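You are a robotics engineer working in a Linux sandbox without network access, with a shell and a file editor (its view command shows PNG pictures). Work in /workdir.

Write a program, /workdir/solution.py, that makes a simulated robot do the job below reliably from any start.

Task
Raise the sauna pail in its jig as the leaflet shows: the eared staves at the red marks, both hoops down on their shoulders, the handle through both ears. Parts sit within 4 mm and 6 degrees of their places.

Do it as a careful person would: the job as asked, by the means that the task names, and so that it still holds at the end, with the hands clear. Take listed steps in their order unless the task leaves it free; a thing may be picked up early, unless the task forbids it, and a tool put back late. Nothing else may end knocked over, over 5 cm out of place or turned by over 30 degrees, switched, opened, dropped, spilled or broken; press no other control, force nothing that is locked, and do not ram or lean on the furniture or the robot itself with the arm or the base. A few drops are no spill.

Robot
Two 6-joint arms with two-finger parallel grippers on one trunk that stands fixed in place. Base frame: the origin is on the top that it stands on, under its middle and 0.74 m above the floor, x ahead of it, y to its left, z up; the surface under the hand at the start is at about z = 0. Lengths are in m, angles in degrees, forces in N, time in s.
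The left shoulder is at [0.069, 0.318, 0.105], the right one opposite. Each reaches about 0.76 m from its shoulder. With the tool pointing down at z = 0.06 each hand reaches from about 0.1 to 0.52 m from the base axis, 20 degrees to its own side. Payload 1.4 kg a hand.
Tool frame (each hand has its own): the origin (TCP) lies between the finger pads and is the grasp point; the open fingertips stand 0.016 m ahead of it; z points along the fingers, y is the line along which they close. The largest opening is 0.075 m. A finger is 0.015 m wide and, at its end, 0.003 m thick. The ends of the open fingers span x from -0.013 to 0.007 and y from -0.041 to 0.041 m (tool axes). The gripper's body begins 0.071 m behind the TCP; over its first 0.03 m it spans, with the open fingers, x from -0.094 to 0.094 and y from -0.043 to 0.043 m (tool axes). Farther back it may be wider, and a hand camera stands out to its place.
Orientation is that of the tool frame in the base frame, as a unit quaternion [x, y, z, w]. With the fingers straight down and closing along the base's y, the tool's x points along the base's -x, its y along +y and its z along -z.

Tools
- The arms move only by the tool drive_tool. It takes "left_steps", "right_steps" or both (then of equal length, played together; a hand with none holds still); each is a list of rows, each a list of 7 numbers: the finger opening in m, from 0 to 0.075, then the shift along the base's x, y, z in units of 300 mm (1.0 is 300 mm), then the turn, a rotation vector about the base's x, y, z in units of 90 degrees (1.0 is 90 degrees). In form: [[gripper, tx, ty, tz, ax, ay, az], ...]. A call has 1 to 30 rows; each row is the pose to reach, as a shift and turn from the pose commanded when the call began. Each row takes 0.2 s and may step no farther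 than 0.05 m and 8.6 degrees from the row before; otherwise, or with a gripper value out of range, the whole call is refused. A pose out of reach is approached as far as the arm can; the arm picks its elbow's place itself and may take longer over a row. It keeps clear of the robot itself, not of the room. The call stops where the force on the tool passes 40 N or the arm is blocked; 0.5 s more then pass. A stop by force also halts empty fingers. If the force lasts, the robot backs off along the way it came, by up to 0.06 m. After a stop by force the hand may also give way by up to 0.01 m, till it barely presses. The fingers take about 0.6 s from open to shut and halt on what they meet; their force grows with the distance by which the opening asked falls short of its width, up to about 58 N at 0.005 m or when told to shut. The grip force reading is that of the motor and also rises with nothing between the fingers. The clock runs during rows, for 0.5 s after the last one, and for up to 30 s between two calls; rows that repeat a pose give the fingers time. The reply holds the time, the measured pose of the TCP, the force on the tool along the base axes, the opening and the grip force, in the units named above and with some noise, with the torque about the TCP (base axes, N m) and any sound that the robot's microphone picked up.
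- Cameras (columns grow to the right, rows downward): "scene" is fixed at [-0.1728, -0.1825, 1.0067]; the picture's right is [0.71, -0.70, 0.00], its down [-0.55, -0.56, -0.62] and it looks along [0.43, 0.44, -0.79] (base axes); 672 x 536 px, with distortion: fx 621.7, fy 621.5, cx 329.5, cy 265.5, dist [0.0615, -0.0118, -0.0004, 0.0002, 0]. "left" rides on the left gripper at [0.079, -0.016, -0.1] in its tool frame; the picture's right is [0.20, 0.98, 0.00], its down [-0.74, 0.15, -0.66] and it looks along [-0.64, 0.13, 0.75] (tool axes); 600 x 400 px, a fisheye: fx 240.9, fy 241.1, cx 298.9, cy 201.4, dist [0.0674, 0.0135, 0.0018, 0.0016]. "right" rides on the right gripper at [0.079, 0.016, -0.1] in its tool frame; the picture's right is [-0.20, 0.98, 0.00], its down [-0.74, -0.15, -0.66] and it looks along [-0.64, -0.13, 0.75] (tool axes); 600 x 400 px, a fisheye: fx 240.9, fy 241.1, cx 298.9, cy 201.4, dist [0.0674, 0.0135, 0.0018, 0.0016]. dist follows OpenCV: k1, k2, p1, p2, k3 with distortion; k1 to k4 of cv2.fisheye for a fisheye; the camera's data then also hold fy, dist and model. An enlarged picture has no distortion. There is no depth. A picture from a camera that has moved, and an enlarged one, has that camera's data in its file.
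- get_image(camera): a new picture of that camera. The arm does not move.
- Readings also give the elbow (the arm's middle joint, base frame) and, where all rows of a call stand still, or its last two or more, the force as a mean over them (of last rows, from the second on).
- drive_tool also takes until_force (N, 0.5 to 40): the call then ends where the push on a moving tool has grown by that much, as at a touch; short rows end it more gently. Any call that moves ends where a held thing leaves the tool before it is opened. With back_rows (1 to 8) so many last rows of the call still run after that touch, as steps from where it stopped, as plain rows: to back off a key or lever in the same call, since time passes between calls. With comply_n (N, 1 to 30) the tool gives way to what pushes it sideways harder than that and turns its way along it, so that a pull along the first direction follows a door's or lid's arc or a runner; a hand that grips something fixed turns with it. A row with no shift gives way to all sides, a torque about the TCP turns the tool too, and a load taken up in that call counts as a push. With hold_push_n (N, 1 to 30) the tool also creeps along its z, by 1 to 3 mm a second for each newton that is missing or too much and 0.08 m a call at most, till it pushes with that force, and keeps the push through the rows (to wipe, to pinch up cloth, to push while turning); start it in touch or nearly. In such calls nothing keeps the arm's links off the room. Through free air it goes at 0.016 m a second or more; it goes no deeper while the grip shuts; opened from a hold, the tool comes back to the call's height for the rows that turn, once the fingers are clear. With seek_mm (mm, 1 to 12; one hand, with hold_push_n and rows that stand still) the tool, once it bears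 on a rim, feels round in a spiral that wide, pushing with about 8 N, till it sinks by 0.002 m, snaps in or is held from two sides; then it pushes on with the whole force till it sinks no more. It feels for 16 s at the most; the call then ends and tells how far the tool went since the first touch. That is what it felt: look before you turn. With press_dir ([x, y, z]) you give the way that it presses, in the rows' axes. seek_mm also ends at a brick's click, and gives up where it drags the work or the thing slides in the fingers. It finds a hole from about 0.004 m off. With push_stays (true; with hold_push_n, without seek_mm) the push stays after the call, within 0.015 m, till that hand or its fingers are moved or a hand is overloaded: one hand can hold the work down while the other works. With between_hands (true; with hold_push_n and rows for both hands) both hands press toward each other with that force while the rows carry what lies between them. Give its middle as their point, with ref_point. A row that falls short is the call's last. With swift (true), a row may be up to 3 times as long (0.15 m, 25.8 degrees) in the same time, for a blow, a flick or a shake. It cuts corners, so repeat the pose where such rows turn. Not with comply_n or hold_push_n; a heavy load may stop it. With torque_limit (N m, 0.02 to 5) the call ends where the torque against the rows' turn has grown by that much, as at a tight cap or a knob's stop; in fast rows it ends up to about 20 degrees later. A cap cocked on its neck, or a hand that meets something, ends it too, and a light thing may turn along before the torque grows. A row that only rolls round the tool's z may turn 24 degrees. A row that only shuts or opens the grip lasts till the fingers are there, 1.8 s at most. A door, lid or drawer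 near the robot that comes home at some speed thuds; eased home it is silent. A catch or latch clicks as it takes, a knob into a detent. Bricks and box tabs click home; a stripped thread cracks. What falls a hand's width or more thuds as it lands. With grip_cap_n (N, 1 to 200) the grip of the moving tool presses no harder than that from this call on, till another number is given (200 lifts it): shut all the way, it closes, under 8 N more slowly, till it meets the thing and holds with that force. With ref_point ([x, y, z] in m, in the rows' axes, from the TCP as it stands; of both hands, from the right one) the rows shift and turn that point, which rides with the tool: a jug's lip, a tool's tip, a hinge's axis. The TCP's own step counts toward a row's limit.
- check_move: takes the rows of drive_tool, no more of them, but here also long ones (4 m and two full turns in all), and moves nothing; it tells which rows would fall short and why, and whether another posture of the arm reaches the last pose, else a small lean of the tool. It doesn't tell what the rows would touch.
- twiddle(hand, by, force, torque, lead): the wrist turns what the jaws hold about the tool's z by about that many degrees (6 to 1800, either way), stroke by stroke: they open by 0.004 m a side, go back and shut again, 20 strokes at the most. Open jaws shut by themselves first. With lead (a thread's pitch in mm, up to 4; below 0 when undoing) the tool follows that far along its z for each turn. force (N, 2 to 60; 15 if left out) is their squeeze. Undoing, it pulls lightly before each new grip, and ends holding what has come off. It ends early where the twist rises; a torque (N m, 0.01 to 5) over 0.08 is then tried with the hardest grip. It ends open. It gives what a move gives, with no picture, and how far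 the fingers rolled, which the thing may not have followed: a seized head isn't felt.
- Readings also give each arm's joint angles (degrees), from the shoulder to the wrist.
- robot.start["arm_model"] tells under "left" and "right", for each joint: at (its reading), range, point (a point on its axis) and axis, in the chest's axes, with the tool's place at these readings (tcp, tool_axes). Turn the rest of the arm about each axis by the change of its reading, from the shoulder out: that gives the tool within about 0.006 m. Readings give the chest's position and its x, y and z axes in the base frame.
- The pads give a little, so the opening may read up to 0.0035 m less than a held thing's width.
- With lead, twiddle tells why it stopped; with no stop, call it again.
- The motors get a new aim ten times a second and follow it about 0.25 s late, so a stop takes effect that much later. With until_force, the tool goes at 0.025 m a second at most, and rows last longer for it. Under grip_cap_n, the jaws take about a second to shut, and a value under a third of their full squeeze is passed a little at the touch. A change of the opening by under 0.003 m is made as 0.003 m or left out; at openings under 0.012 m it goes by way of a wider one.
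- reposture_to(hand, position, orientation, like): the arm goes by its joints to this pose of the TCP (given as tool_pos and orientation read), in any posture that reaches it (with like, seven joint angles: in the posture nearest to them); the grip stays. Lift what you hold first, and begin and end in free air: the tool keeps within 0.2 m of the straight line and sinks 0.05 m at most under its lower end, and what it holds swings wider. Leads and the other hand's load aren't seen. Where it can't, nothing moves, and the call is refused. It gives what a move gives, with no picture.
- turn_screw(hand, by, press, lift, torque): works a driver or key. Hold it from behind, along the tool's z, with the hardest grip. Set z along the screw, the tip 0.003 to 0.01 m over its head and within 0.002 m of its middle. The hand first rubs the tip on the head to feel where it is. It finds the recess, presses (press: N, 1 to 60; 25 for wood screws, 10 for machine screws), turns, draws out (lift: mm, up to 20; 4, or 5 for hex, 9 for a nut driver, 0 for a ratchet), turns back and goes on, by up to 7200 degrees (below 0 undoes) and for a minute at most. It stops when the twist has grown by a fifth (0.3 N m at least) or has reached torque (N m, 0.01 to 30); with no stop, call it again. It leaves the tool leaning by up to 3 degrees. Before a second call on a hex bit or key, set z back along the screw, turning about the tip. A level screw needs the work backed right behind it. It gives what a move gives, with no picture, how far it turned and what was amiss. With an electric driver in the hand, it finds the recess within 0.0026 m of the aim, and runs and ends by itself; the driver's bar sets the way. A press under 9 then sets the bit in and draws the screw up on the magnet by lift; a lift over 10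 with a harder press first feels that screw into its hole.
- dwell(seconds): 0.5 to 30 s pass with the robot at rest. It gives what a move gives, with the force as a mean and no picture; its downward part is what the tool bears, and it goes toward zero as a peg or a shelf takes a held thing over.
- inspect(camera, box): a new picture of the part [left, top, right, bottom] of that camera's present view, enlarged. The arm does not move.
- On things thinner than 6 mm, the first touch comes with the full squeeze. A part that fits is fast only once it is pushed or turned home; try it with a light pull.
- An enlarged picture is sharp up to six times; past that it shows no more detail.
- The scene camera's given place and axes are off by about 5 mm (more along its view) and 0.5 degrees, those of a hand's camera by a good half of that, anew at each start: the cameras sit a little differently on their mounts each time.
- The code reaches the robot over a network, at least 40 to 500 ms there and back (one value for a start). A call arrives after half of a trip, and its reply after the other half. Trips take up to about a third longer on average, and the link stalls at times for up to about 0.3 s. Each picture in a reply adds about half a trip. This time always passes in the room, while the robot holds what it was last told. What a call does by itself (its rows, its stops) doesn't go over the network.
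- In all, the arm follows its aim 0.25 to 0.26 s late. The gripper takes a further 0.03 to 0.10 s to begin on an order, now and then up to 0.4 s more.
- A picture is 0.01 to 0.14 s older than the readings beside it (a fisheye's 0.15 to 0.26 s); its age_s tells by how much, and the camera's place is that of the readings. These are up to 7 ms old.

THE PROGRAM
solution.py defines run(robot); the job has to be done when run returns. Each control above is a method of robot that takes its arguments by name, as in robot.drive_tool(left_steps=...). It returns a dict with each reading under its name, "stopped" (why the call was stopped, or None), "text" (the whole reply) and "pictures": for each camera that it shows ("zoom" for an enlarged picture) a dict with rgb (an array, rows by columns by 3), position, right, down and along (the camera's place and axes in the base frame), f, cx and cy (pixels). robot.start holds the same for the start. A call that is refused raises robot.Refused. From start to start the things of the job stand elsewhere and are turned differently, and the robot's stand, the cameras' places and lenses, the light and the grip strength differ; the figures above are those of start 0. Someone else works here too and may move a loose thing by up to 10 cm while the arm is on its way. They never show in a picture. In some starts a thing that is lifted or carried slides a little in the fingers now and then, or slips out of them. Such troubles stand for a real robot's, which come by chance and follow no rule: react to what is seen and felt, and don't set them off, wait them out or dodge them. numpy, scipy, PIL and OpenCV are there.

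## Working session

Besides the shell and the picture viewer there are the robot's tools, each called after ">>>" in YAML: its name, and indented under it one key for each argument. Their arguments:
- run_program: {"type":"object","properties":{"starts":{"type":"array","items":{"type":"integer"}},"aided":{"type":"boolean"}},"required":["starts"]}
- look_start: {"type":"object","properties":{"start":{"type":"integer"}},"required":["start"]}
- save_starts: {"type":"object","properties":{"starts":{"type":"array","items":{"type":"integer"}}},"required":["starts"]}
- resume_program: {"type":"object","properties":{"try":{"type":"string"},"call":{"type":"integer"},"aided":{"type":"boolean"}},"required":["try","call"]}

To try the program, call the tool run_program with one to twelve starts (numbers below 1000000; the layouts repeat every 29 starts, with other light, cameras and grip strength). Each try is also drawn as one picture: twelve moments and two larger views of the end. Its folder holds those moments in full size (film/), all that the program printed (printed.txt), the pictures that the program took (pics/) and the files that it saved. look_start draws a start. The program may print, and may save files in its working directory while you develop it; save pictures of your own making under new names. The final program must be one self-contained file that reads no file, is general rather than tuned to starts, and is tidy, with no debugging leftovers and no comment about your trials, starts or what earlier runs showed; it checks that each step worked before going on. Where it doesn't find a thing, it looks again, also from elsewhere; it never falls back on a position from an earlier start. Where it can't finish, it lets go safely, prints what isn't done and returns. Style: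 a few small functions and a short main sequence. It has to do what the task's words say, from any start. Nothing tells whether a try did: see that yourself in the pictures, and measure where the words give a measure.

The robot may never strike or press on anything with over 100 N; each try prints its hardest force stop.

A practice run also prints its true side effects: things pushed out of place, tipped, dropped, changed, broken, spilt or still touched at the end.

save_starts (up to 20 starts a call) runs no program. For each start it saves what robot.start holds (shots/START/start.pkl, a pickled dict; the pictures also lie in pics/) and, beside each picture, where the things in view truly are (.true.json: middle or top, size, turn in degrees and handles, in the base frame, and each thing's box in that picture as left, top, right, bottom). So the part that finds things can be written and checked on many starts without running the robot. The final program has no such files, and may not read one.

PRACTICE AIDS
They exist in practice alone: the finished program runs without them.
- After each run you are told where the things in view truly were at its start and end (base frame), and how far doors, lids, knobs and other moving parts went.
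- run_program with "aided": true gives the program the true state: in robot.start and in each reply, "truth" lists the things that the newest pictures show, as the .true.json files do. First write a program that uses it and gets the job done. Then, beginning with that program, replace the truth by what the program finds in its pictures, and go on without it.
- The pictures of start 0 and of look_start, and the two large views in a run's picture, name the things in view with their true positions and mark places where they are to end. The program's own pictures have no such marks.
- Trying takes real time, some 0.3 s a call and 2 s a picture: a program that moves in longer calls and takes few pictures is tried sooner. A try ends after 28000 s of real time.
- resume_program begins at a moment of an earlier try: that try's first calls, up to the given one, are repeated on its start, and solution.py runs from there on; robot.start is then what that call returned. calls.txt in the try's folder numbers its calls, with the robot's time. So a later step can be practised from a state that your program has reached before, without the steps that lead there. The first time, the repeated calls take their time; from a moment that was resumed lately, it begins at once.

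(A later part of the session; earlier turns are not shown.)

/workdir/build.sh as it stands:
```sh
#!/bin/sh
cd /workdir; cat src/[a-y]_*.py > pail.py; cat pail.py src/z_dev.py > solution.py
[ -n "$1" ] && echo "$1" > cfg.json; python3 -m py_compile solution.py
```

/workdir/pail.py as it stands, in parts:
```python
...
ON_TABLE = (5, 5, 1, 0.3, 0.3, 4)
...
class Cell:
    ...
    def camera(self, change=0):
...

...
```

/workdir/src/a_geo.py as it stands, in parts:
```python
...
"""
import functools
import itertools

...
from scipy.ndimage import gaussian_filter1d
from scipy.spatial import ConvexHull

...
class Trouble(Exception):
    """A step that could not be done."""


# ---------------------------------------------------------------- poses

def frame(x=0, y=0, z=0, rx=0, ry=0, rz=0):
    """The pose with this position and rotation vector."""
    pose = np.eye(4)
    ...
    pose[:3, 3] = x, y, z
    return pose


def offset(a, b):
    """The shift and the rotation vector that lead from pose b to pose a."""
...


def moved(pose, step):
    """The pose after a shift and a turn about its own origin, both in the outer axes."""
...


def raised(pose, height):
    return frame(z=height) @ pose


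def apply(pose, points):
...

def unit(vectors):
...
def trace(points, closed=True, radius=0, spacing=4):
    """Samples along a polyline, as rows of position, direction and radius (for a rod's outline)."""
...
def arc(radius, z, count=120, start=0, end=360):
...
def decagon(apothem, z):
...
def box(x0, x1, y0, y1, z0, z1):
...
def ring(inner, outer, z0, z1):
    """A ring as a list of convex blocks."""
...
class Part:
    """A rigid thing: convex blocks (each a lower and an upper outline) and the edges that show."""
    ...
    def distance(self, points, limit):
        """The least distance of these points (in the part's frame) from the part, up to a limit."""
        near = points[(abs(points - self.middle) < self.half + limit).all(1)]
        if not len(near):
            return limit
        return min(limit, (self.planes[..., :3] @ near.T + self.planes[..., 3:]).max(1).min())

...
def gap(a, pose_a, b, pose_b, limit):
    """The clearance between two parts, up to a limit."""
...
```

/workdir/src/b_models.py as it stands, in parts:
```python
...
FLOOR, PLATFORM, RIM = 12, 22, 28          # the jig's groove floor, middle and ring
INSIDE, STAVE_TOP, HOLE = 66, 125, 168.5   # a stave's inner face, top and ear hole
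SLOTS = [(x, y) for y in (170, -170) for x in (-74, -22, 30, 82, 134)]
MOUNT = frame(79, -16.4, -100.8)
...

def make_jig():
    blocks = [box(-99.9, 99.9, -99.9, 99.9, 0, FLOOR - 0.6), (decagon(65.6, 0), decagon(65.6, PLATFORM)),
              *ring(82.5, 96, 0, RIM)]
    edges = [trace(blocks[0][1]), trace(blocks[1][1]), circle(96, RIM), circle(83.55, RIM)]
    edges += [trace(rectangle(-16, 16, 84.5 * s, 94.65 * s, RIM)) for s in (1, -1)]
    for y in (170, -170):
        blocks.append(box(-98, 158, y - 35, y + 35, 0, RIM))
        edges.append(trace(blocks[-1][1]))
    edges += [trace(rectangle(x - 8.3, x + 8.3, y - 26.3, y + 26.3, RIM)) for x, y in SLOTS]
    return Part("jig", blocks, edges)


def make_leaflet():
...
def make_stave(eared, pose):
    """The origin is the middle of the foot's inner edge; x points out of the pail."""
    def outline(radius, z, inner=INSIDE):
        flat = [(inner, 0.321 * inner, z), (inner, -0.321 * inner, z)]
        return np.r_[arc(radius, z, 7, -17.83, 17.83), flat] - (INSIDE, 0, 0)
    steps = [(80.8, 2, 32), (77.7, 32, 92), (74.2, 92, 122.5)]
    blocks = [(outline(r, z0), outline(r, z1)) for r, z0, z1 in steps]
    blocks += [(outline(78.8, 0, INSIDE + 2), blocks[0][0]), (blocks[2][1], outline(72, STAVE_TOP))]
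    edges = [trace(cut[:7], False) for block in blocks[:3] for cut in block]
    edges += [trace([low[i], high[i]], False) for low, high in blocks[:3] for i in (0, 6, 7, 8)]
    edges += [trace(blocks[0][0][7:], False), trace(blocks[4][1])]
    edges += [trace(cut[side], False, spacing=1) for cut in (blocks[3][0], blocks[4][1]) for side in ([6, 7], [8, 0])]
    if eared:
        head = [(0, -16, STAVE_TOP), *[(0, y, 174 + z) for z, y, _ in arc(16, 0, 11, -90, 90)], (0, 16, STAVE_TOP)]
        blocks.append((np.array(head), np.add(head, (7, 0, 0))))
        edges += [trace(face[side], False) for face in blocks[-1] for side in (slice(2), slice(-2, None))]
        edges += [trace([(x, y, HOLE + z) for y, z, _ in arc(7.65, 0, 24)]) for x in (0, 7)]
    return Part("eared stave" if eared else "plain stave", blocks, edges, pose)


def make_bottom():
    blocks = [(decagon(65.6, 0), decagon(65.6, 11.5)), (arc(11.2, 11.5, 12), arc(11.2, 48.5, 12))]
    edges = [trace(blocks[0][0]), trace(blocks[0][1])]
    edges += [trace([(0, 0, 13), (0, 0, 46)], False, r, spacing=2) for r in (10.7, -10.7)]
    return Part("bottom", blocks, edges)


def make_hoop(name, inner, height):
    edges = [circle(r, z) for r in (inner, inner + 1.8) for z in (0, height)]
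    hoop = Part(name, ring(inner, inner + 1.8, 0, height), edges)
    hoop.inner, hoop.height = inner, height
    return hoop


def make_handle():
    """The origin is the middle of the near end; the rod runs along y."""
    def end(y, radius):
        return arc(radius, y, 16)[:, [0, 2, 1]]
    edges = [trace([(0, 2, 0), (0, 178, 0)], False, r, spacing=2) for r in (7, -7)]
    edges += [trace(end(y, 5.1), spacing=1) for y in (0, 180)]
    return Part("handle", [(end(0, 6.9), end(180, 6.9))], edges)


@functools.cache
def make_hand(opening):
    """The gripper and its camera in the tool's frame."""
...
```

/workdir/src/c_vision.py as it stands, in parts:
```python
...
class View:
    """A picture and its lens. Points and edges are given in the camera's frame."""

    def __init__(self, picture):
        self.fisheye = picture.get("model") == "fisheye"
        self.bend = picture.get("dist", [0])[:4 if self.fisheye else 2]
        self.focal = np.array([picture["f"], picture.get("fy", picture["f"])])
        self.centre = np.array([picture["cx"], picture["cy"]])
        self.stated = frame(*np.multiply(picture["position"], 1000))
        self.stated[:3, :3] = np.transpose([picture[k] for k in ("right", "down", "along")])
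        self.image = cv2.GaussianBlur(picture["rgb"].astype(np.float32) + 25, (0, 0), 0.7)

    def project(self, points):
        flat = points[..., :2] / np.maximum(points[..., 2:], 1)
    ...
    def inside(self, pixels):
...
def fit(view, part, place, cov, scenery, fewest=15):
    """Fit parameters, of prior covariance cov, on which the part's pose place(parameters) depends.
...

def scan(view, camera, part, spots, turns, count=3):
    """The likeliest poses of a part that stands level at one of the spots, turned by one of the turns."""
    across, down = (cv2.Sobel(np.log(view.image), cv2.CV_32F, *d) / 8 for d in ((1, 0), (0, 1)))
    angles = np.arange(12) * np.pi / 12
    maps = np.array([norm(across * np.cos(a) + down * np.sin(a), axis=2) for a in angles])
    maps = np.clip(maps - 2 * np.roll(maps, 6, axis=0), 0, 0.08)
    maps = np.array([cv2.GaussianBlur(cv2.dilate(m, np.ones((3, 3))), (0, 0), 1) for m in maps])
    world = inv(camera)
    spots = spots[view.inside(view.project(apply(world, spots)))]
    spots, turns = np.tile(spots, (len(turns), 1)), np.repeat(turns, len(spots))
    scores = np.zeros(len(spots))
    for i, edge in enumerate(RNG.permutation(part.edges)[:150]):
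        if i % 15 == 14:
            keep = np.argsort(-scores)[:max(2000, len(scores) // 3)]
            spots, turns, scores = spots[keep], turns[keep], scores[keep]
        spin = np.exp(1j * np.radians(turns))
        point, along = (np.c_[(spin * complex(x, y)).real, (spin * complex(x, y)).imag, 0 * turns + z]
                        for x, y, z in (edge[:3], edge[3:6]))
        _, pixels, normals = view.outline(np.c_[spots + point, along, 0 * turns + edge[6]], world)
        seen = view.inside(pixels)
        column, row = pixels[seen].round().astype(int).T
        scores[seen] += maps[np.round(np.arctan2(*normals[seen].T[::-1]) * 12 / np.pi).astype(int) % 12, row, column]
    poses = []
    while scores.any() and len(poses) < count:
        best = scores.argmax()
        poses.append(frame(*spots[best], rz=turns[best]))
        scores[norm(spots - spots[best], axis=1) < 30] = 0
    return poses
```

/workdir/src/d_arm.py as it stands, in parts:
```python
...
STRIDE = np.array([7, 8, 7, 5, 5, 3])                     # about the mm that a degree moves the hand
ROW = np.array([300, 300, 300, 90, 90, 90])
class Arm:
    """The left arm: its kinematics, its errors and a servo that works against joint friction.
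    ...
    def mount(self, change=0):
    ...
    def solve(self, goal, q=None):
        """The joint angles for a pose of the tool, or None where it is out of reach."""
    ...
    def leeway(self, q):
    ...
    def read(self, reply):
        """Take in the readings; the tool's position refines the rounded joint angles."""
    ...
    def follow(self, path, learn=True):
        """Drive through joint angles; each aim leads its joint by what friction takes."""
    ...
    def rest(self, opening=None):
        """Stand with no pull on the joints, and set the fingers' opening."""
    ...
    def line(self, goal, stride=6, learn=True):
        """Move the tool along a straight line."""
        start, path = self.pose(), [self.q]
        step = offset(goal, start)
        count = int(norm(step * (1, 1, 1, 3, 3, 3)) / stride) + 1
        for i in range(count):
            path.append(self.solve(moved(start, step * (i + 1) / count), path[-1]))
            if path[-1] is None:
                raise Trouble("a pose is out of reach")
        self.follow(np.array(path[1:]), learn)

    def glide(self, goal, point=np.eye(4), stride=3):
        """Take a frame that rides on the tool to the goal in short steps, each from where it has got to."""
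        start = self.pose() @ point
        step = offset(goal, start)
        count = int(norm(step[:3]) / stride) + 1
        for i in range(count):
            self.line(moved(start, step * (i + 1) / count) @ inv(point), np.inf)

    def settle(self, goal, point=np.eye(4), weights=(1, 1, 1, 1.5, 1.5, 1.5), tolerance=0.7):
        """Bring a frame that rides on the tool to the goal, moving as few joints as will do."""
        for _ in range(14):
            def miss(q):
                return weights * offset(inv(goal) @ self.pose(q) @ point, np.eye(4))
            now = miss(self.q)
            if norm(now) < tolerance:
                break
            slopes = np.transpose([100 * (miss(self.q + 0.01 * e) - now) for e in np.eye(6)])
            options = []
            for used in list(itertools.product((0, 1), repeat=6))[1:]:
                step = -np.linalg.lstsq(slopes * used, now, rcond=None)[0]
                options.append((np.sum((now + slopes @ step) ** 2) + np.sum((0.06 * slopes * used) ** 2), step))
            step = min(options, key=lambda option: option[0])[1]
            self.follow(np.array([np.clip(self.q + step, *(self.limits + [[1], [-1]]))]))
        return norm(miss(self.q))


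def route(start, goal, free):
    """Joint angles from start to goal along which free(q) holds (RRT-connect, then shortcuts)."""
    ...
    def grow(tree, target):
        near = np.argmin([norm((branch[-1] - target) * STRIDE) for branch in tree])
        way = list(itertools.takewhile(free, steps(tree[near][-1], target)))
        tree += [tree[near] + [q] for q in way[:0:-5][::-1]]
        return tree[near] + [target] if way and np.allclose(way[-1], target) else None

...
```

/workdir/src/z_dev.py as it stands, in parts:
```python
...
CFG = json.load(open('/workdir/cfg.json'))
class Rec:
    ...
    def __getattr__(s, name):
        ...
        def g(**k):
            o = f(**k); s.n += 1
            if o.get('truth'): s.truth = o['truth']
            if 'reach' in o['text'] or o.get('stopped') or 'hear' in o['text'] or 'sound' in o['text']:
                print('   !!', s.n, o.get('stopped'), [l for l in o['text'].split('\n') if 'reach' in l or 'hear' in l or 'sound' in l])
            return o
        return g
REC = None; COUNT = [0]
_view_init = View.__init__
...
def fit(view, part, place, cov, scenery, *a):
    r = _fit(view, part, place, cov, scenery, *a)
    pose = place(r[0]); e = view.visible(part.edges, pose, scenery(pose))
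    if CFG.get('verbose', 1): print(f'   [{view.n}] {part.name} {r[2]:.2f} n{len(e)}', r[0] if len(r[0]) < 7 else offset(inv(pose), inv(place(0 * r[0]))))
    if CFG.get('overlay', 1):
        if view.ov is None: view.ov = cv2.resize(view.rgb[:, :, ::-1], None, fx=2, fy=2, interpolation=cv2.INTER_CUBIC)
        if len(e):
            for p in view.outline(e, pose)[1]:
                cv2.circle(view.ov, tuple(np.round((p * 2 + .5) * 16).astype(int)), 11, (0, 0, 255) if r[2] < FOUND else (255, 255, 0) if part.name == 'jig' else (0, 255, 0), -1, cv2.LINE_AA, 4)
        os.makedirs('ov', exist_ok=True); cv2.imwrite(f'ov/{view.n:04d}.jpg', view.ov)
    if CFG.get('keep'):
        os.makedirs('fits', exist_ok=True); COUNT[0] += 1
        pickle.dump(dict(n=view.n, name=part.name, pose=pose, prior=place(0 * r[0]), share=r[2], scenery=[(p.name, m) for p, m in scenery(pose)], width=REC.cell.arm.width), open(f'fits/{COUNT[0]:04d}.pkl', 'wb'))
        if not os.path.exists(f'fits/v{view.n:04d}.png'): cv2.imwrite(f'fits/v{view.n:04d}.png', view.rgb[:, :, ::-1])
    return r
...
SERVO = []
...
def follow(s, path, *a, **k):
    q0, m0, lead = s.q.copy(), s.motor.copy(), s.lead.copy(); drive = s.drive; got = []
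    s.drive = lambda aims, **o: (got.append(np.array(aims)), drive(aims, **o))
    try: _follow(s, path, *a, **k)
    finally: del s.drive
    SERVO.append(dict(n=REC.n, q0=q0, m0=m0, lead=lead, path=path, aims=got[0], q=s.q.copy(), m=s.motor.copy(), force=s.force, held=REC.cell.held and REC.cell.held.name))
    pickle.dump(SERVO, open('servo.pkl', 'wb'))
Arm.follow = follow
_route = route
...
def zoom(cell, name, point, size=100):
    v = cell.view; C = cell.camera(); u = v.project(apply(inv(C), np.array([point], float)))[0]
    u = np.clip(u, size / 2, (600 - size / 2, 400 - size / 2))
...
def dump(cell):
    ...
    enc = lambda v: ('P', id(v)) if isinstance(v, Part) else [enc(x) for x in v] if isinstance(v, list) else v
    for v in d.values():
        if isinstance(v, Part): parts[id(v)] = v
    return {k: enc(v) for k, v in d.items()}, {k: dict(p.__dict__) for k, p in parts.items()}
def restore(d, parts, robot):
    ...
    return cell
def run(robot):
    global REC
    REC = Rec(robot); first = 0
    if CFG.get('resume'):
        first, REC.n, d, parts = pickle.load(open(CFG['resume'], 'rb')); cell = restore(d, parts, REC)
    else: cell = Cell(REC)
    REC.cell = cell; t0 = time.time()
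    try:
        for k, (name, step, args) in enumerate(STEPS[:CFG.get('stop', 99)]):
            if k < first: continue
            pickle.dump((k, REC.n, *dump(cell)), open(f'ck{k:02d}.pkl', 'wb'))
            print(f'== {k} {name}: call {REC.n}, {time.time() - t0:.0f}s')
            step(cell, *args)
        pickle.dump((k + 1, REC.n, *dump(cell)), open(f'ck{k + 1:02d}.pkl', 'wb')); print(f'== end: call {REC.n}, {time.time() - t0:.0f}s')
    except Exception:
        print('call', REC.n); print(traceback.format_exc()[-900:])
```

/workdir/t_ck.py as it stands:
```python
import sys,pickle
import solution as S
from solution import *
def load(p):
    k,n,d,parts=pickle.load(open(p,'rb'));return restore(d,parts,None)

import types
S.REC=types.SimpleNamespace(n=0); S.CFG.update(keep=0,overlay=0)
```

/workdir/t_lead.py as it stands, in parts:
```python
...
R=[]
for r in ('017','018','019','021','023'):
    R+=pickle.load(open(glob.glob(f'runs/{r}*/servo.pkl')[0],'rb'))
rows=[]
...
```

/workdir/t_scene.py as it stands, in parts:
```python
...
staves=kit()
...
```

```bash
cd /workdir; ls runs/*/servo.pkl; sed -i "s/for r in ('017','018','019','021','023'):/for r in glob.glob('runs\/*\/servo.pkl'):/; s/glob.glob(f'runs\/{r}\*\/servo.pkl')\[0\]/r/" t_lead.py; python3 t_lead.py
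```

```text
runs/020_start10/servo.pkl
runs/021_start10/servo.pkl
runs/022_start10/servo.pkl
runs/023_start10/servo.pkl
429 49 None q [-54.  18.  54.  78.  91.   6.] way [-1.  1. -1.  1. -1. -1.] miss [-0.19 -0.79 -0.17 -0.31 -0.17  0.32] e [-0.8 -0.   6.5]
432 49 None q [ 50.  -3.  80.  73.  93. -19.] way [ 1. -1.  1. -1.  1. -1.] miss [-0.01  0.31 -0.04 -1.46  0.12 -0.11] e [ 4.7 -4.8  0.6]
429 49 None q [-53.  18.  54.  78.  91.   6.] way [-1.  1. -1.  1. -1. -1.] miss [-0.09 -1.07  0.51 -0.74  0.03  0.42] e [-0.8 -0.3  5.5]
432 48 None q [ 50.  -2.  80.  74.  93. -19.] way [ 1. -1.  1. -1.  1. -1.] miss [-0.06  0.65 -0.28 -1.32 -0.16 -0.12] e [ 4.9 -5.8 -0.1]
445 6 narrow hoop q [ 54. -11. 137.  19. 106.  17.] way [-0.4 -1.  -1.   1.  -0.2 -0.3] miss [ 0.01  0.29 -0.05  0.91 -0.01 -0.04] e [-2.1  2.8 -2.8]
499 37 None q [ 15. -32. 115.  57.  83.  48.] way [ 1. -1.  1. -1. -1.  1.] miss [ 0.29 -0.17 -0.08 -0.92  0.1   0.3 ] e [ 2.5 -1.8  3.2]
502 49 None q [-54.  19.  53.  79.  91.   6.] way [-1.  1. -1.  1.  1. -1.] miss [-0.54 -0.3  -0.65  0.45 -0.1  -0.08] e [-3.7  0.9  4.7]
496 27 None q [-39. -22. 105.  67.  98. -62.] way [-1.   1.  -1.  -0.3 -1.  -1. ] miss [ 0.76 -0.5  -0.27 -0.02  0.49  1.3 ] e [ 1.1 -2.3  3.6]
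499 38 None q [ 15. -32. 114.  57.  83.  48.] way [ 1. -1.  1. -1. -1.  1.] miss [ 0.36  0.14 -0.29 -0.97  0.18  0.43] e [ 3.6 -2.2  3.5]
506 31 None q [ 54.  51.  51.  58. 115. -42.] way [ 1.  1. -1. -1.  1. -1.] miss [-0.1  -0.44 -0.13 -0.52 -0.45  0.19] e [ 1.3 -2.4  4.1]
18 [4.42 5.53 6.62 7.58]
0 const [-0.09  0.65] res 0.241 now 0.321 lev range -0.0 -0.0
0 lev [-0.09  0.65  0.    0.  ] res 0.241 now 0.321 lev range -0.0 -0.0
1 const [0.   0.84] res 0.348 now 0.484 lev range 0.15 0.5
1 lev [ 0.57 -0.37 -2.56  4.49] res 0.223 now 0.484 lev range 0.15 0.5
2 const [-0.06  0.9 ] res 0.343 now 0.324 lev range 0.28 0.33
2 lev [ 0.94  1.45 -3.35 -1.8 ] res 0.337 now 0.324 lev range 0.28 0.33
3 const [-0.2   0.85] res 0.338 now 0.751 lev range 0.03 0.09
3 lev [-0.35  0.89  2.34 -0.41] res 0.335 now 0.751 lev range 0.03 0.09
4 const [0.09 0.93] res 0.178 now 0.223 lev range -0.04 0.01
4 lev [-0.01  0.85 -7.12 -5.43] res 0.125 now 0.223 lev range -0.04 0.01
5 const [-0.05  0.71] res 0.269 now 0.506 lev range -0.0 0.0
5 lev [ -0.02   0.63 -52.25  16.65] res 0.23 now 0.506 lev range -0.0 0.0
```

```bash
cd /workdir; mkdir -p old; cp -r src old/src_023; python3 - <<'E'
p='src/b_models.py';s=open(p).read()
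a=s.index('def make_handle');b=s.index('@functools.cache')
s=s[:a]+'''def make_handle():
    """The origin is the middle of the near end; the rod runs along y."""
    cuts = [arc(radius, y, 16)[:, [0, 2, 1]] for y, radius in ((0, 5.1), (2, 7), (178, 7), (180, 5.1))]
    edges = [trace([(0, 2, 0), (0, 178, 0)], False, r, spacing=2) for r in (7, -7)]
    edges += [trace(cut, spacing=1.5) for cut in cuts]
    return Piece("handle", list(zip(cuts, cuts[1:])), edges, 14, (3, 3, 1, 0.3, 0.01, 2), range(-15, 16, 3))


'''+s[b:]
s=s.replace('''def make_jig():
    blocks = [box(-99.9, 99.9, -99.9, 99.9, 0, FLOOR - 0.6), (decagon(65.6, 0), decagon(65.6, PLATFORM)),
              *ring(82.5, 96, 0, RIM)]
''','''class Piece(Part):
    """A part of the pail, with its width in the fingers, how loosely it lies and how it may be turned."""

    def __init__(self, name, blocks, edges, width, spread, turns=(), pose=np.eye(4)):
        super().__init__(name, blocks, edges, pose)
        self.width, self.spread, self.turns = width, spread, turns


def make_jig():
    """The jig with its two racks and the handle's cradle."""
    blocks = [box(-99.9, 99.9, -99.9, 99.9, 0, FLOOR - 0.6), (decagon(65.6, 0), decagon(65.6, PLATFORM)),
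              *ring(82.5, 96, 0, RIM), box(125, 155, -384, -266, 0, 19)]
''')
s=s.replace('''SLOTS = [''','''ON_TABLE = (5, 5, 1, 0.3, 0.3, 4)          # the spread of a first guess at a level thing's pose
CRADLE = (140, -415, 27)                   # where the cradle holds the handle's near end
SLOTS = [''')
s=s.replace('return Part("eared stave" if eared else "plain stave", blocks, edges, pose)','return Piece("eared stave" if eared else "plain stave", blocks, edges, 8, (0.7, 0.2, 0.2, 0.05, 0.2, 1.5), pose=pose)')
s=s.replace('return Part("bottom", blocks, edges)','return Piece("bottom", blocks, edges, 22, ON_TABLE, range(0, 36, 6))')
s=s.replace('hoop = Part(name, ring(inner, inner + 1.8, 0, height), edges)','hoop = Piece(name, ring(inner, inner + 1.8, 0, height), edges, 2, (5, 5, 1, 0.3, 0.3, 0.01), [0])')
open(p,'w').write(s)

p='src/a_geo.py';s=open(p).read()
s=s.replace('import functools\n','import contextlib\nimport functools\n')
s=s.replace('''def raised(pose''','''def near(pose, goal, distance, angle):
    miss = offset(pose, goal)
    return norm(miss[:3]) < distance and norm(miss[3:]) < angle


def raised(pose''')
s=s.replace('''    """A step that could not be done."""
''','''    """A step that could not be done."""


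def require(condition, complaint):
    if not condition:
        raise Trouble(complaint)
''')
s=s.replace('''        near = points[(abs(points - self.middle) < self.half + limit).all(1)]
        if not len(near):
            return limit
        return min(limit, (self.planes[..., :3] @ near.T + self.planes[..., 3:]).max(1).min())''','''        points = points[(abs(points - self.middle) < self.half + limit).all(1)]
        return (self.planes[..., :3] @ points.T + self.planes[..., 3:]).max(1).min(initial=limit)''')
open(p,'w').write(s)

p='src/c_vision.py';s=open(p).read()
s=s.replace('''    """A picture and its lens. Points and edges are given in the camera's frame."""
''','''    """A picture and its lens. Points and edges are given in the camera's frame.

    Whoever takes the picture sets world and tool: the jig's and the left tool's pose in that frame.
    """
''')
s=s.replace('''        self.image = cv2''','''        self.world = self.tool = inv(self.stated)
        self.image = cv2''')
s=s.replace('def scan(view, camera, part, spots, turns, count=3):','def scan(view, part, spots, turns, count=3):')
s=s.replace('''    world = inv(camera)
    spots = spots[view.inside(view.project(apply(world, spots)))]''','''    spots = spots[view.inside(view.project(apply(view.world, spots)))]''')
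s=s.replace("0 * turns + edge[6]], world)","0 * turns + edge[6]], view.world)")
open(p,'w').write(s)

p='src/d_arm.py';s=open(p).read()
s=s.replace('''            if path[-1] is None:
                raise Trouble("a pose is out of reach")
''','''            require(path[-1] is not None, "a pose is out of reach")
''')
a=s.index('    def glide');b=s.index('    def settle')
s=s[:a]+'''    def glide(self, goal, point=np.eye(4), stride=3):
        """Take a frame that rides on the tool to the goal in short steps, each from where it has got to."""
        start = self.pose() @ point
        step = offset(goal, start)
        count = int(norm(step[:3]) / stride) + 1
        for i in range(count):
            target = moved(start, step * (i + 1) / count)
            self.line(target @ inv(point), np.inf)
            require(offset(target, self.pose() @ point)[:3] @ unit(step[:3]) < 5, "the way is blocked")

    @contextlib.contextmanager
    def way_back(self):
        """If what follows fails, take the tool back to where it stands now."""
        start = self.pose()
        try:
            yield
        except Trouble:
            self.glide(start, stride=4)
            raise

'''+s[b:]
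s=s.replace('near = np.argmin(','nearest = np.argmin(').replace('tree[near]','tree[nearest]')
open(p,'w').write(s)
E
cat > src/e_cell.py <<'E'

# ---------------------------------------------------------------- the workplace

DOWN = frame(ry=180)
DRIFT = np.diag(np.square([0] * 6 + [0.06] * 6 + [0] * 12))
FOUND = 0.6                                               # the share of its edges by which a thing counts as seen


def looking(arm, x, y, z, lean, roll=0):
    """A tool pose at this place that leans away from the arm's base."""
    bearing = np.degrees(np.arctan2(*((x, y, z) - apply(arm.base, arm.pivots[0]))[1::-1]))
    return frame(x, y, z, rz=bearing) @ frame(ry=-lean) @ frame(rz=roll) @ DOWN


class Cell:
    """What stands where, what the left hand holds, and the means to look and to move among it.

    The poses of the hand and of what it holds are given in the tool's frame.
    """

    def __init__(self, robot):
        self.robot, self.arm, self.hand, self.held = robot, Arm(robot, np.eye(4)), make_hand(75), None
        self.jig, self.bottom, self.handle = make_jig(), make_bottom(), make_handle()
        self.staves = [make_stave(x == SLOTS[-1][0], frame(x + 7.4, y, 6.2, rz=180)) for x, y in SLOTS]
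        self.hoops = [make_hoop("broad hoop", 78.9, 22), make_hoop("narrow hoop", 75.75, 14)]
        self.parts = [self.jig, *self.staves]

    def riders(self):
        return [(part, part.pose) for part in (self.hand, self.held) if part]

    def scenery(self, part, pose, world):
        """All things with their poses in the camera's frame; the one part takes this pose."""
        things = [(p, world @ p.pose) for p in self.parts] + [(p, self.view.tool @ at) for p, at in self.riders()]
        return [(p, at) for p, at in things if p is not part] + [(part, pose)]

    def look(self, *viewpoint):
        """Take a picture with the hand camera and calibrate the arm on the jig in it."""
        arm = self.arm
        if viewpoint:
            self.travel(looking(arm, *viewpoint), 25)
        self.view = View(self.robot.get_image(camera="left")["pictures"]["left"])
        self.view.tool, arm.cov = inv(arm.mount()), arm.cov + DRIFT
        return self.calibrate(self.jig, lambda z: inv(arm.pose(change=z) @ arm.mount(z)),
                              lambda pose: self.scenery(self.jig, pose, pose))

    def calibrate(self, part, place, scenery=lambda pose: []):
        arm = self.arm
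        change, cov, share = fit(self.view, part, place, arm.cov, scenery)
        if share > FOUND:
            arm.error, arm.cov = arm.error + change, cov
        self.view.world = inv(arm.pose() @ arm.mount())
        return share > FOUND

    def measure(self, part, guess, spread, fewest=15):
        """The share of a part's edges found in the last picture, and its pose, from a guess of this spread."""
        view = self.view

        def pose(z):
            return frame(*z) @ guess if part is self.held else guess @ frame(*z)
        change, _, share = fit(view, part, lambda z: (view.tool if part is self.held else view.world) @ pose(z),
                               np.diag(np.square(spread)), lambda at: self.scenery(part, at, view.world), fewest)
        return share, pose(change)

    def locate(self, part, spread, least=FOUND):
        share, pose = self.measure(part, part.pose, spread)
        if share > least:
            part.pose = pose
        return share > least

    def clearance(self, pose, riders, limit=15, skip=()):
        """How near the riders (parts with their poses in the tool's frame) come to anything."""
        for rider, place in riders:
            place = pose @ place
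            limit = min(limit, (rider.wire @ place[2, :3]).min() + place[2, 3])
            for part in self.parts:
                if part not in skip and limit > 0:
                    limit = gap(rider, place, part, part.pose, limit)
        return limit

    def room(self, pose, opening, skip=()):
        """How well a pose of the tool, and the way up from it, keep from things and from the joints' limits."""
        total = 0
        for height in (0, 15, 35):
            q = self.arm.solve(raised(pose, height))
            if q is None:
                return -np.inf
            room = self.clearance(raised(pose, height), [(make_hand(opening), np.eye(4))], 30, skip)
            total -= 1 / max(0.01, min(room, 1.5 * self.arm.leeway(q)))
        return total

    def travel(self, goal, margin=10):
        """Take the tool to a pose by a way that keeps the margin, as far as the ends allow."""
        arm, riders = self.arm, self.riders()
        ends = [arm.q, arm.solve(goal)]
        require(ends[1] is not None, "a pose is out of reach")
        room = [self.clearance(arm.pose(q), riders, margin) for q in ends]

        def free(q):
            away = [max(0, norm((q - end) * STRIDE) - 40) for end in ends]
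            need = min(margin, *[min(0.6 * r, r - 1) + 0.1 * d for r, d in zip(room, away)])
            return arm.leeway(q) > 0.5 and self.clearance(arm.pose(q), riders, need + 1) > need
        arm.follow(route(*ends, free))

    def set_fingers(self, opening):
        self.arm.rest(opening)
        self.hand = make_hand(round(self.arm.width, 1))

E
cat > src/f_find.py <<'E'

# ---------------------------------------------------------------- finding things

LEFT_VIEWS = [(0, 270, 250, 28, 10), (60, 250, 250, 28, -40), (-100, 250, 250, 28, 20)]
RIGHT_VIEWS = [(-30, -270, 250, 28, -20), (40, -270, 250, 28, 20), (-80, -230, 250, 28, -40)]


def grid(middle, reach, spacing=4):
    steps = np.arange(-reach, reach, spacing)
    return np.array([(x, y, 0) for x in steps for y in steps], float) + middle


def search(cell, part, spots, turns, spread=ON_TABLE):
    """The best fit of a level part in the last picture: the share of its edges found, and its pose."""
    fits = [cell.measure(part, guess, spread, len(part.edges) / 5) for guess in scan(cell.view, part, spots, turns)]
    return max(fits, key=lambda entry: entry[0], default=(0, part.pose))


def find_station(cell):
    """Find the jig and the leaflet in the scene picture; if the arm is in the way, raise and swing it."""
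    arm, leaflet, parts = cell.arm, make_leaflet(), cell.parts
    for swing in (0, -35, 70, 0):
        cell.view, cell.parts = View(cell.robot.get_image(camera="scene")["pictures"]["scene"]), []
        cell.view.tool = cell.view.world @ arm.pose()
        share, pose = search(cell, cell.jig, grid(arm.pivots[0] * (1, 1, 0) + (350, 0, 0), 350, 5), range(-8, 9, 4))
        leaflet_share, leaflet.pose = search(cell, leaflet, grid(pose[:3, 3] + (400, 0, 0), 280, 5), range(-12, 13, 3))
        cell.parts = parts
        if share > FOUND and leaflet_share > 0.4:
            break
        arm.line(looking(arm, *arm.pose()[:2, 3], 250, 25))
        arm.follow(np.linspace(arm.q, arm.q + (swing, 0, 0, 0, 0, 0), 20))
    else:
        raise Trouble("the jig and its leaflet were not found")
    arm.base, leaflet.pose = inv(pose), inv(pose) @ leaflet.pose
    cell.parts += [leaflet, Part("shoulder", [box(-65, 65, -65, 65, -60, 130)], pose=arm.base @ frame(*arm.pivots[0]))]


def calibrate_arm(cell):
    """Look at the jig and at the fingers in several postures, then round the table."""
    seen = 0
    for viewpoint in ((), (-70, 0, 250, 25, 0), (-30, -40, 250, 25, -80), (-30, 40, 250, 25, 80)):
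        seen += cell.look(*viewpoint)
        cell.calibrate(cell.hand, lambda z: inv(cell.arm.mount(z)))
    require(seen > 1, "the hand camera does not find the jig")
    for viewpoint in (RIGHT_VIEWS[0], LEFT_VIEWS[0]):
        cell.look(*viewpoint)
        for piece in (cell.bottom, *cell.hoops, cell.handle):
            if piece not in cell.parts:
                spot(cell, piece)


def spot(cell, piece):
    """Search the last picture for a loose piece, and note it if it is there."""
    spots = grid(CRADLE, 60, 3) if piece is cell.handle else grid((0, 0, 0), 550)
    share, pose = search(cell, piece, spots, piece.turns, piece.spread)
    if share > FOUND:
        piece.pose = pose
        cell.parts.append(piece)


def find(cell, piece):
    """Look for a piece from one place after another, first on the side where it last was."""
    sides = (LEFT_VIEWS, RIGHT_VIEWS) if piece.pose[1, 3] > 0 else (RIGHT_VIEWS, LEFT_VIEWS)
    for viewpoint in itertools.chain(*zip(*sides)):
        if piece not in cell.parts:
            cell.look(*viewpoint)
            spot(cell, piece)
    require(piece in cell.parts, f"the {piece.name} was not found")


def confirm(cell, piece, spread, least=0.5):
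    """Look at a piece again; if it is not there, forget its place."""
    cell.look()
    if not cell.locate(piece, spread, least):
        cell.parts.remove(piece)
        raise Trouble(f"the {piece.name} is not where it was")

E
cat > src/g_job.py <<'E'

# ---------------------------------------------------------------- handling

HELD = (0.4, 0.7, 0.4, 1.2, 0.15, 1.5)     # how a piece may shift and turn in the tool's frame
SLID = (3, 0.7, 3, 1.2, 3, 1.5)


def pick(cell, piece, grasp, back, lift):
    """Grasp a piece, given the tool's pose in the piece's frame, and lift it."""
    arm = cell.arm
    cell.set_fingers(piece.width + 16)
    cell.travel(raised(piece.pose, back) @ grasp)
    confirm(cell, piece, piece.spread)
    arm.line(raised(piece.pose, back) @ grasp)
    with arm.way_back():
        arm.line(piece.pose @ grasp)
        arm.settle(piece.pose @ grasp, tolerance=1.2)
        confirm(cell, piece, piece.spread, 0.4)
        require(near(arm.pose(), piece.pose @ grasp, 4, 6), f"the fingers are not round the {piece.name}")
        cell.set_fingers(0)
        if abs(arm.width - piece.width) > 4:
            cell.set_fingers(piece.width + 16)
            raise Trouble(f"the {piece.name} is not in the fingers")
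    cell.look()
    cell.parts.remove(piece)
    cell.held, cell.source, cell.width = piece, piece.pose, arm.width
    cell.grip = piece.pose = inv(arm.pose()) @ piece.pose
    arm.line(raised(arm.pose(), lift))
    carried(cell)


def carried(cell):
    """Look at the held piece again, which may have slid in the fingers; its pose in the jig's frame."""
    piece = cell.held
    if cell.arm.width < cell.width / 2:
        piece.pose, cell.held = cell.source, None
        raise Trouble(f"the {piece.name} slipped out of the fingers")
    cell.look()
    (share, steady), (slid_share, slid) = (cell.measure(piece, cell.grip, spread) for spread in (HELD, SLID))
    if slid_share > max(FOUND, share) + 0.1:
        cell.grip = piece.pose = slid
    elif share > FOUND + 0.1:
        piece.pose = steady
    return cell.arm.pose() @ piece.pose


def let_go(cell, opening, way):
    """Open the fingers and draw them back by this shift."""
    piece, arm = cell.held, cell.arm
    piece.pose, cell.held = arm.pose() @ piece.pose, None
    cell.parts.append(piece)
    cell.set_fingers(opening)
    arm.line(frame(*way) @ arm.pose())


# ---------------------------------------------------------------- the job

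# For each stave: its slot, its place round the jig, and the grasp (side, tilt, shift, height).
STAVES = [(4, 90, -1, 38, 4, 145), (9, 270, 1, 45, 8, 145),
          (0, 126, -1, 40, -7, 122), (6, 234, 1, 42, -9, 123), (5, 198, -1, -5, 0, 113), (2, 162, -1, 25, -5, 123),
          (1, 54, -1, 0, -8, 119), (3, 18, -1, 15, 0, 113), (7, 306, 1, 0, 0, 119), (8, 342, 1, 25, -5, 123)]
PAIL_VIEW, HANDLE_VIEW = (-20, -160, 220, 40, 60), (-100, -10, 260, 40, -20)
TIP = frame(y=180)


def place_bottom(cell):
    arm, bottom = cell.arm, cell.bottom
    if not cell.held:
        find(cell, bottom)
        tools = [looking(arm, *bottom.pose[:3, 3] + (0, 0, 38), lean, roll) for lean in (20, 30, 10, 40) for roll in (0, -25, 25)]
        pick(cell, bottom, inv(bottom.pose) @ max(tools, key=lambda tool: cell.room(tool, 38, [bottom])), 45, 40)
    carried(cell)
    seat = max((frame(z=PLATFORM, rz=turn) for turn in range(0, 360, 36)), key=lambda s: (s @ inv(bottom.pose))[0, 2])
    cell.travel(raised(seat, 25) @ inv(bottom.pose))
    with arm.way_back():
        for height in (6, 1):
            carried(cell)
            arm.line(raised(seat, height) @ inv(bottom.pose))
            arm.settle(raised(seat, height), bottom.pose, (1, 1, 0.6, 0.7, 0.7, 0.8), 0.45)
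        require(near(carried(cell), seat, 3, 2), "the bottom does not go down")
    let_go(cell, 36, (0, 0, 45))
    confirm(cell, bottom, ON_TABLE)
    require(near(bottom.pose, seat, 1.3, 1.3), "the bottom is off its seat")


def place_stave(cell, slot, angle, side, tilt, shift, height):
    arm, stave, eared = cell.arm, cell.staves[slot], height > STAVE_TOP
    seat = frame(rz=angle) @ frame(INSIDE + 0.2, 0, FLOOR)
    if not cell.held:
        require(stave in cell.parts, f"the {stave.name} is lost")
        pick(cell, stave, frame(3.8, shift * side, height, rz=90 * side) @ DOWN @ frame(ry=-tilt), 25 if eared else 15, 27)
    cell.travel(seat @ frame(12, 0, 25, ry=3 if 90 < angle < 270 else 0) @ inv(stave.pose))
    for out, up in ((5, 22), (1.2, 20)):
        carried(cell)
        arm.settle(seat @ frame(out, 0, up), stave.pose, (1, 1, 0.5, 1.2, 1.2, 1), 0.7)
    require(near(carried(cell), seat @ frame(1.2, 0, 20), 2.5, 2.5), f"the {stave.name} is not over its place")
    with arm.way_back():
        arm.line(raised(seat, -1) @ inv(stave.pose), 2, False)
        require(near(carried(cell), seat, 3.5, 3), f"the {stave.name} does not go down")
    let_go(cell, 20, (0, 0, 30 if eared else 22))
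    confirm(cell, stave, (1, 1, 1, 1, 1, 2), 0.4)
    require(near(stave.pose, seat, 3, 4), f"the {stave.name} is off its seat")


def place_hoop(cell, which, shoulder, release):
    arm, hoop, seat = cell.arm, cell.hoops[which], frame(z=shoulder, rz=145)
    if not cell.held:
        find(cell, hoop)
        pinch = frame(hoop.inner + 0.9, 6, hoop.height + 8, rz=-90) @ DOWN @ frame(ry=-38)
        poses = [frame(*hoop.pose[:3, 3], rz=turn) for turn in range(0, 360, 15)]
        hoop.pose = max(poses, key=lambda pose: cell.room(pose @ pinch, 18, [hoop]))
        pick(cell, hoop, pinch, 20, 30)
    cell.travel(raised(seat, 222 - shoulder) @ inv(hoop.pose), 12)
    with arm.way_back():
        for z in (208, 180, 143, release):
            carried(cell)
            arm.glide(raised(seat, z - shoulder), hoop.pose)
            if z in (208, 143):
                arm.settle(raised(seat, z - shoulder), hoop.pose, (1, 1, 0.4, 1, 1, 0.1), 0.5)
    let_go(cell, 6, (0, 0, 35))
    cell.look(*PAIL_VIEW)
    hoop.pose = seat
    require(cell.locate(hoop, (1, 1, 2, 1.5, 1.5, 0.01)) and near(hoop.pose, seat, 3, 3), f"the {hoop.name} is not down")


@contextlib.contextmanager
def onlooker(cell):
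    """Bring the right hand's camera level with the ears for a while; gives its picture."""
    start, base = cell.robot.start, cell.arm.base
    home = frame(*np.multiply(start["right_tool_pos"], 1000))
    home[:3, :3] = Rotation.from_quat(start["right_orientation"]).as_matrix()
    step = offset(inv(base) @ frame(185, -370, 205, rz=72) @ frame(ry=-55) @ frame(rz=10) @ DOWN, home) / ROW

    def move(way):
        rows = [[0.075, *(way * step * min(1, i / 22)).tolist()] for i in range(1, 26)]
        require(not cell.robot.drive_tool(right_steps=rows)["stopped"], "the right arm was stopped")
    move(1)
    try:
        view = View(cell.robot.get_image(camera="right")["pictures"]["right"])
        require(align(cell, view, view.world @ inv(base), cell.jig, (10, 10, 10, 3, 3, 3)), "the right camera does not find the jig")
        yield view
    finally:
        move(-1)


def align(cell, view, world, part, spread):
    """Correct the pose of a camera other than the left hand's on a part that it shows."""
    cell.view, view.tool = view, world @ cell.arm.pose()
    change, _, share = fit(view, part, lambda z: frame(*z) @ world @ part.pose, np.diag(np.square(spread)),
                           lambda pose: cell.scenery(part, pose, pose @ inv(part.pose)))
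    view.world = frame(*change) @ world
    view.tool = view.world @ cell.arm.pose()
    return share > 0.5


def aim_handle(cell, wide, ear, goal):
    """Bring the handle's tip to a goal before an ear's hole, as an enlarged picture shows the two."""
    for _ in range(4):
        carried(cell)
        u, v = wide.project(apply(wide.world @ ear.pose, np.array([3.5, 0, HOLE - 10]))).astype(int).tolist()
        close = View(cell.robot.inspect(camera="right", box=[u - 45, v - 45, u + 45, v + 45])["pictures"]["zoom"])
        if align(cell, close, close.world @ wide.stated @ wide.world, ear, (0.1, 0.1, 0.1, 0.5, 0.5, 0.3)):
            cell.locate(cell.held, (0.3, 0.7, 0.7, 0.01, 0.6, 0.4), 0.5)
        if near(cell.arm.pose() @ cell.held.pose @ TIP, goal, 1.2, 2):
            break
        cell.arm.settle(goal, cell.held.pose @ TIP, (1, 0.7, 1, 2, 0.3, 2), 0.6)


def place_handle(cell):
    arm, handle, ears = cell.arm, cell.handle, (cell.staves[9], cell.staves[4])
    if not cell.held:
        cell.look(*PAIL_VIEW)
        for ear in ears:
            cell.locate(ear, (0.5, 1, 0.3, 0.5, 0.2, 1))
        find(cell, handle)
        pick(cell, handle, frame(y=7, ry=-30) @ frame(z=4, rz=-90) @ DOWN, 30, 40)
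    first, second = (apply(ear.pose, np.array([3.5, 0, HOLE])) for ear in ears)
    axis = frame(*(first + second) / 2, *np.degrees(np.cross((0, 1, 0), unit(second - first))))
    cell.travel(axis @ frame(y=-90) @ inv(handle.pose @ TIP), 12)
    with onlooker(cell) as wide, arm.way_back():
        for ear, before, beyond in zip(ears, (-78, 61), (52, 90)):
            aim_handle(cell, wide, ear, axis @ frame(y=before))
            arm.glide(axis @ frame(y=beyond), handle.pose @ TIP)
        carried(cell)
        arm.settle(axis @ frame(y=-90), handle.pose, (0.5, 1, 0.5, 1, 0.1, 1), 1)
    let_go(cell, 26, (0, -25, 0))
    cell.look(*HANDLE_VIEW)
    seat = axis @ frame(y=-90)
    require(cell.locate(handle, (1, 3, 1, 0.5, 0.01, 0.5)) and near(handle.pose, seat, 3.5, 3), "the handle is not in its place")


STEPS = [("finding the jig", find_station), ("looking round", calibrate_arm), ("the bottom", place_bottom),
         *[(f"the stave at {plan[1]} degrees", place_stave, *plan) for plan in STAVES],
         ("the broad hoop", place_hoop, 0, 44, 96), ("the narrow hoop", place_hoop, 1, 104, 130.5),
         ("the handle", place_handle)]


def persist(cell, step, *arguments):
    """Do a step, trying again after trouble; whether it was done."""
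    for _ in range(4):
        try:
            step(cell, *arguments)
            return True
        except (Trouble, cell.robot.Refused) as trouble:
            print("Trouble:", trouble)
    return False


def run(robot):
    cell = Cell(robot)
    for done, (_, *step) in enumerate(STEPS):
        if not persist(cell, *step):
            print("Not done:", ", ".join(name for name, *_ in STEPS[done:]))
            return
    print("The pail is raised.")
E
sed -i 's/^from scipy.spatial import ConvexHull/from scipy.spatial import ConvexHull\nfrom scipy.spatial.transform import Rotation/' src/a_geo.py
python3 - <<'E'
p='/workdir/src/z_dev.py';s=open(p).read()
s=s.replace("""    if CFG.get('verbose', 1): print(f'   [{view.n}]""","""    if CFG.get('verbose', 1) and (part.name != 'jig' or len(e)): log(f'   [{view.n}]""")
s=s.replace("if CFG.get('verbose', 1): print(","if CFG.get('verbose', 1): log(")
s=s.replace("REC = None;","""def log(*a, both=False):
    with open('log.txt', 'a') as f: print(*a, file=f)
    if both: print(*a)
_near = near
def near(pose, goal, d, a):
    r = _near(pose, goal, d, a); log('   near', r, offset(inv(goal) @ pose, np.eye(4)), d, a); return r
_require = require
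def require(c, text):
    if not c: log(f'   TROUBLE at call {REC.n}:', text, both=True)
    _require(c, text)
_carried = carried
def carried(cell):
    g = cell.grip; r = _carried(cell)
    if g is not cell.grip: log(f'   SLID at call {REC.n}', cell.held.name, offset(cell.grip @ inv(g), np.eye(4)), both=True)
    return r
_set = Cell.set_fingers
def set_fingers(s, o):
    _set(s, o)
    if o == 0: log('   width', s.arm.width)
Cell.set_fingers = set_fingers
REC = None;""")
s=s.replace("print('   !!', s.n, o.get('stopped'), [l for l in o['text'].split('\\n') if 'reach' in l or 'hear' in l or 'sound' in l])","log('   !!', s.n, o.get('stopped'), [l for l in o['text'].split('\\n') if 'reach' in l or 'hear' in l or 'sound' in l], both=True)")
s=s.replace("    pickle.dump(SERVO, open('servo.pkl', 'wb'))\n","")
s=s.replace("v = cell.view; C = cell.camera();","v = cell.view; C = inv(v.world);")
s=s.replace("    for v in d.values():\n        if isinstance(v, Part): parts[id(v)] = v","    for v in [*d.values(), *cell.hoops]:\n        if isinstance(v, Part): parts[id(v)] = v")
a=s.index('def run(robot)')
s=s[:a]+'''def run(robot):
    global REC
    REC = Rec(robot); first = 0
    if CFG.get('resume'):
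        first, REC.n, d, parts = pickle.load(open(CFG['resume'], 'rb')); cell = restore(d, parts, REC)
    else: cell = Cell(REC)
    REC.cell = cell; t0 = time.time(); marks = []
    try:
        for k, (name, *step) in enumerate(STEPS[:CFG.get('stop', 99)]):
            if k < first: continue
            pickle.dump((k, REC.n, *dump(cell)), open(f'ck{k:02d}.pkl', 'wb'))
            log(f'== {k} {name}: call {REC.n}, {time.time() - t0:.0f}s'); marks.append(f'{k}:{REC.n}')
            if not persist(cell, *step): log('NOT DONE', name, both=True); break
        pickle.dump((k + 1, REC.n, *dump(cell)), open(f'ck{k + 1:02d}.pkl', 'wb')); log(f'== end: call {REC.n}, {time.time() - t0:.0f}s cpu {time.process_time():.0f}', *marks, both=True)
    except Exception:
        log('call', REC.n, traceback.format_exc()[-900:], both=True)
    pickle.dump(SERVO, open('servo.pkl', 'wb'))
'''
open(p,'w').write(s)
E
./build.sh '{"keep":0}'; cat t_scene.py | head -30
```

```text
from pail import *
import pickle,os,time,sys
np.set_printoptions(precision=1,suppress=True,linewidth=200)
jig=make_jig()
def kit():
    st=[make_stave(x==134,frame(x+7.3,y,6,rz=180)) for x,y in SLOTS]
    return st
staves=kit()
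def placed(p):
    e=p.edges.copy();e[:,:3]=apply(p.pose,e[:,:3]);e[:,3:6]=e[:,3:6]@p.pose[:3,:3].T;return e
spots=np.array([(x,y,0) for x in range(100,600,5) for y in range(-100,750,5)],float)
for s in sorted(map(int,os.listdir("shots")))[:26:3]:
    if not os.path.exists(f'shots/{s}/start.pkl'): continue
    st=pickle.load(open(f'shots/{s}/start.pkl','rb'));v=View(st['pictures']['scene']);t=time.time()
    c=scan(v,v.stated,jig,spots,[-8,-4,0,4,8]);t1=time.time();out=[]
    for P in c:
        place=lambda z:inv(v.stated)@P@frame(*z)
        z,cov,sh=fit(v,jig,place,np.diag(np.array([6,6,6,.5,.5,2.])**2),lambda pose:[(jig,pose)]+[(p,pose@p.pose) for p in staves])
        out.append((round(sh,2),offset(P@frame(*z),np.eye(4))))
    print(s,round(t1-t,1),round(time.time()-t1,1),out[0],[o[0] for o in out[1:]])
```

```bash
cd /workdir; python3 - <<'E'
p='src/g_job.py';s=open(p).read()
s=s.replace('''def carried(cell):
    """Look at the held piece again, which may have slid in the fingers; its pose in the jig's frame."""
    piece = cell.held
    if cell.arm.width < cell.width / 2:
        piece.pose, cell.held = cell.source, None
        raise Trouble(f"the {piece.name} slipped out of the fingers")
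''','''def holding(cell):
    """Whether a piece is still between the fingers."""
    if cell.held and cell.arm.width < cell.width / 2:
        cell.held.pose, cell.held = cell.source, None
    return cell.held is not None


def carried(cell):
    """Look at the held piece again, which may have slid in the fingers; its pose in the jig's frame."""
    piece = cell.held
    require(holding(cell), f"the {piece.name} slipped out of the fingers")
''')
s=s.replace("    if not cell.held:\n","    if not holding(cell):\n")
s=s.replace('''            print("Trouble:", trouble)
''','''            print("Trouble:", trouble)
            cell.arm.read(cell.robot.dwell(seconds=1))
''')
open(p,'w').write(s)
E
./build.sh; cat > t_scene2.py <<'E'
import pail,pickle,os,time,types,json
from pail import *
np.set_printoptions(precision=1,suppress=True,linewidth=200)
_s=pail.search
def search(*a):
    r=_s(*a);print(a[1].name,round(r[0],2),offset(r[1],np.eye(4)),end=' ');return r
pail.search=search
for s in sorted(map(int,os.listdir("shots"))):
    st=pickle.load(open(f'shots/{s}/start.pkl','rb'));t=time.time()
    r=types.SimpleNamespace(start=st,get_image=lambda camera:st)
    c=Cell(r);print(s,end=' ')
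    try: find_station(c)
    except Exception as e: print('FAIL',end='')
    print(round(time.time()-t))
E
python3 t_scene2.py
```

```text
0 jig 0.72 [305.2 345.7  -2.3  -0.7   0.2   0. ] leaflet 0.9 [499.7 288.3  -4.2  -0.1   0.4   0.3] 7
2 jig 0.62 [295.4 348.6  -1.   -0.    0.1   0.1] leaflet 0.95 [485.2 328.   -0.8  -0.    1.1   1.8] 6
3 jig 0.7 [293.1 359.8  -0.8  -0.1   0.2   0. ] leaflet 0.98 [490.7 260.7  -0.9   0.2   1.7  -3.7] 7
5 jig 0.68 [308.7 343.5   0.2   0.1  -0.2  -0.4] leaflet 0.8 [498.9 252.8   1.3   0.4   1.2  -3.9] 8
6 jig 0.58 [298.  349.2  -1.1   0.1   0.1  -0. ] leaflet 0.98 [543.4 280.9  -1.5   0.2   1.1   0.7] FAIL6
7 jig 0.66 [308.  340.9  -0.5  -0.1   0.1  -0.6] leaflet 0.72 [515.4 275.4  -1.4   0.3   0.6  -6.5] 6
8 jig 0.7 [302.9 357.9  -0.1   0.2  -0.    0. ] leaflet 0.86 [501.8 241.5   0.3   0.5   0.8   2.4] 6
9 jig 0.73 [293.3 351.5  -1.2  -0.7   0.2   0.2] leaflet 1.0 [521.5 300.   -1.3  -0.1   1.6   7.1] 6
10 jig 0.75 [308.8 346.1   0.   -0.    0.1  -0.1] leaflet 1.0 [550.4 336.5   1.9  -0.1   1.1  -0.1] 6
11 jig 0.66 [322.1 345.6  -0.6  -0.3  -0.4  -0.4] leaflet 0.97 [540.4 304.5  -0.9   0.2   0.7   9. ] 6
12 jig 0.65 [296.1 345.8   0.8   0.1   0.    0.2] leaflet 1.0 [534.5 312.1   3.2   0.1   1.5  -1.7] 6
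14 jig 0.7 [294.9 339.1  -1.4  -0.2   0.2   0.1] leaflet 1.0 [519.2 335.   -1.3  -0.2   1.5   1.1] 5
15 jig 0.65 [301.4 340.    0.6  -0.2  -0.1   0.3] leaflet 0.99 [495.8 365.2   4.   -0.3   1.3  -1.1] 5
16 jig 0.68 [310.2 336.9  -0.3  -0.1   0.1  -0.7] leaflet 0.98 [525.8 329.9   1.5  -0.5   1.2   1.7] 5
18 jig 0.73 [292.2 354.    0.5   0.3  -0.   -0.3] leaflet 1.0 [522.8 367.3   2.8   0.9   1.9  -5.1] 5
20 jig 0.61 [304.5 344.   -1.9  -0.2   0.4   0.1] leaflet 0.98 [509.2 308.1  -3.   -0.1   1.   -5.8] 5
21 jig 0.71 [303.7 350.5   0.2  -0.   -0.2  -0. ] leaflet 0.99 [523.7 372.9   2.6   0.5   1.3  -0.1] 6
22 jig 0.63 [327.4 343.6   0.2  -0.   -0.1  -0.1] leaflet 0.99 [566.2 296.1   3.2  -0.3   1.1   2. ] 6
23 jig 0.66 [295.7 348.8   1.2   0.2  -0.1   0.2] leaflet 0.9 [519.9 373.7   3.9   0.6   1.6  -5.4] 6
24 jig 0.73 [294.5 348.9  -1.3  -0.3   0.1   0.3] leaflet 0.8 [545.9 374.4  -2.6   0.1   0.8   0.6] 6
25 jig 0.61 [289.8 351.4  -0.3  -0.1   0.1  -0.2] leaflet 0.99 [519.  320.9   0.8   0.1   1.6  -6.2] 5
26 jig 0.68 [299.3 363.6   0.5   0.5  -0.1   0.2] leaflet 0.98 [515.7 268.    2.3   0.8   1.7  11.4] 5
28 jig 0.76 [291.7 343.3   0.3   0.2   0.1  -0.4] leaflet 0.96 [482.1 249.4   1.5   0.5   1.2  -2.1] 6
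30 jig 0.58 [299.9 352.1  -0.8   0.1   0.   -0.4] leaflet 0.99 [533.  318.6   0.    0.    1.1  -3.7] FAIL6
33 jig 0.68 [316.9 340.    0.2  -0.    0.1  -0.4] leaflet 0.99 [543.6 358.3   3.2  -0.    1.   -5.6] 5
42 jig 0.55 [307.4 353.1  -1.8   0.1   0.2   0.5] leaflet 0.88 [548.3 373.4  -4.    0.4   0.5   1.4] FAIL6
```

```bash
cd /workdir; sed -i 's/if share > FOUND and leaflet_share > 0.4:/if min(share, leaflet_share) > 0.48:/' src/f_find.py; ./build.sh '{"keep":0}'
```

```text
(no output)
```

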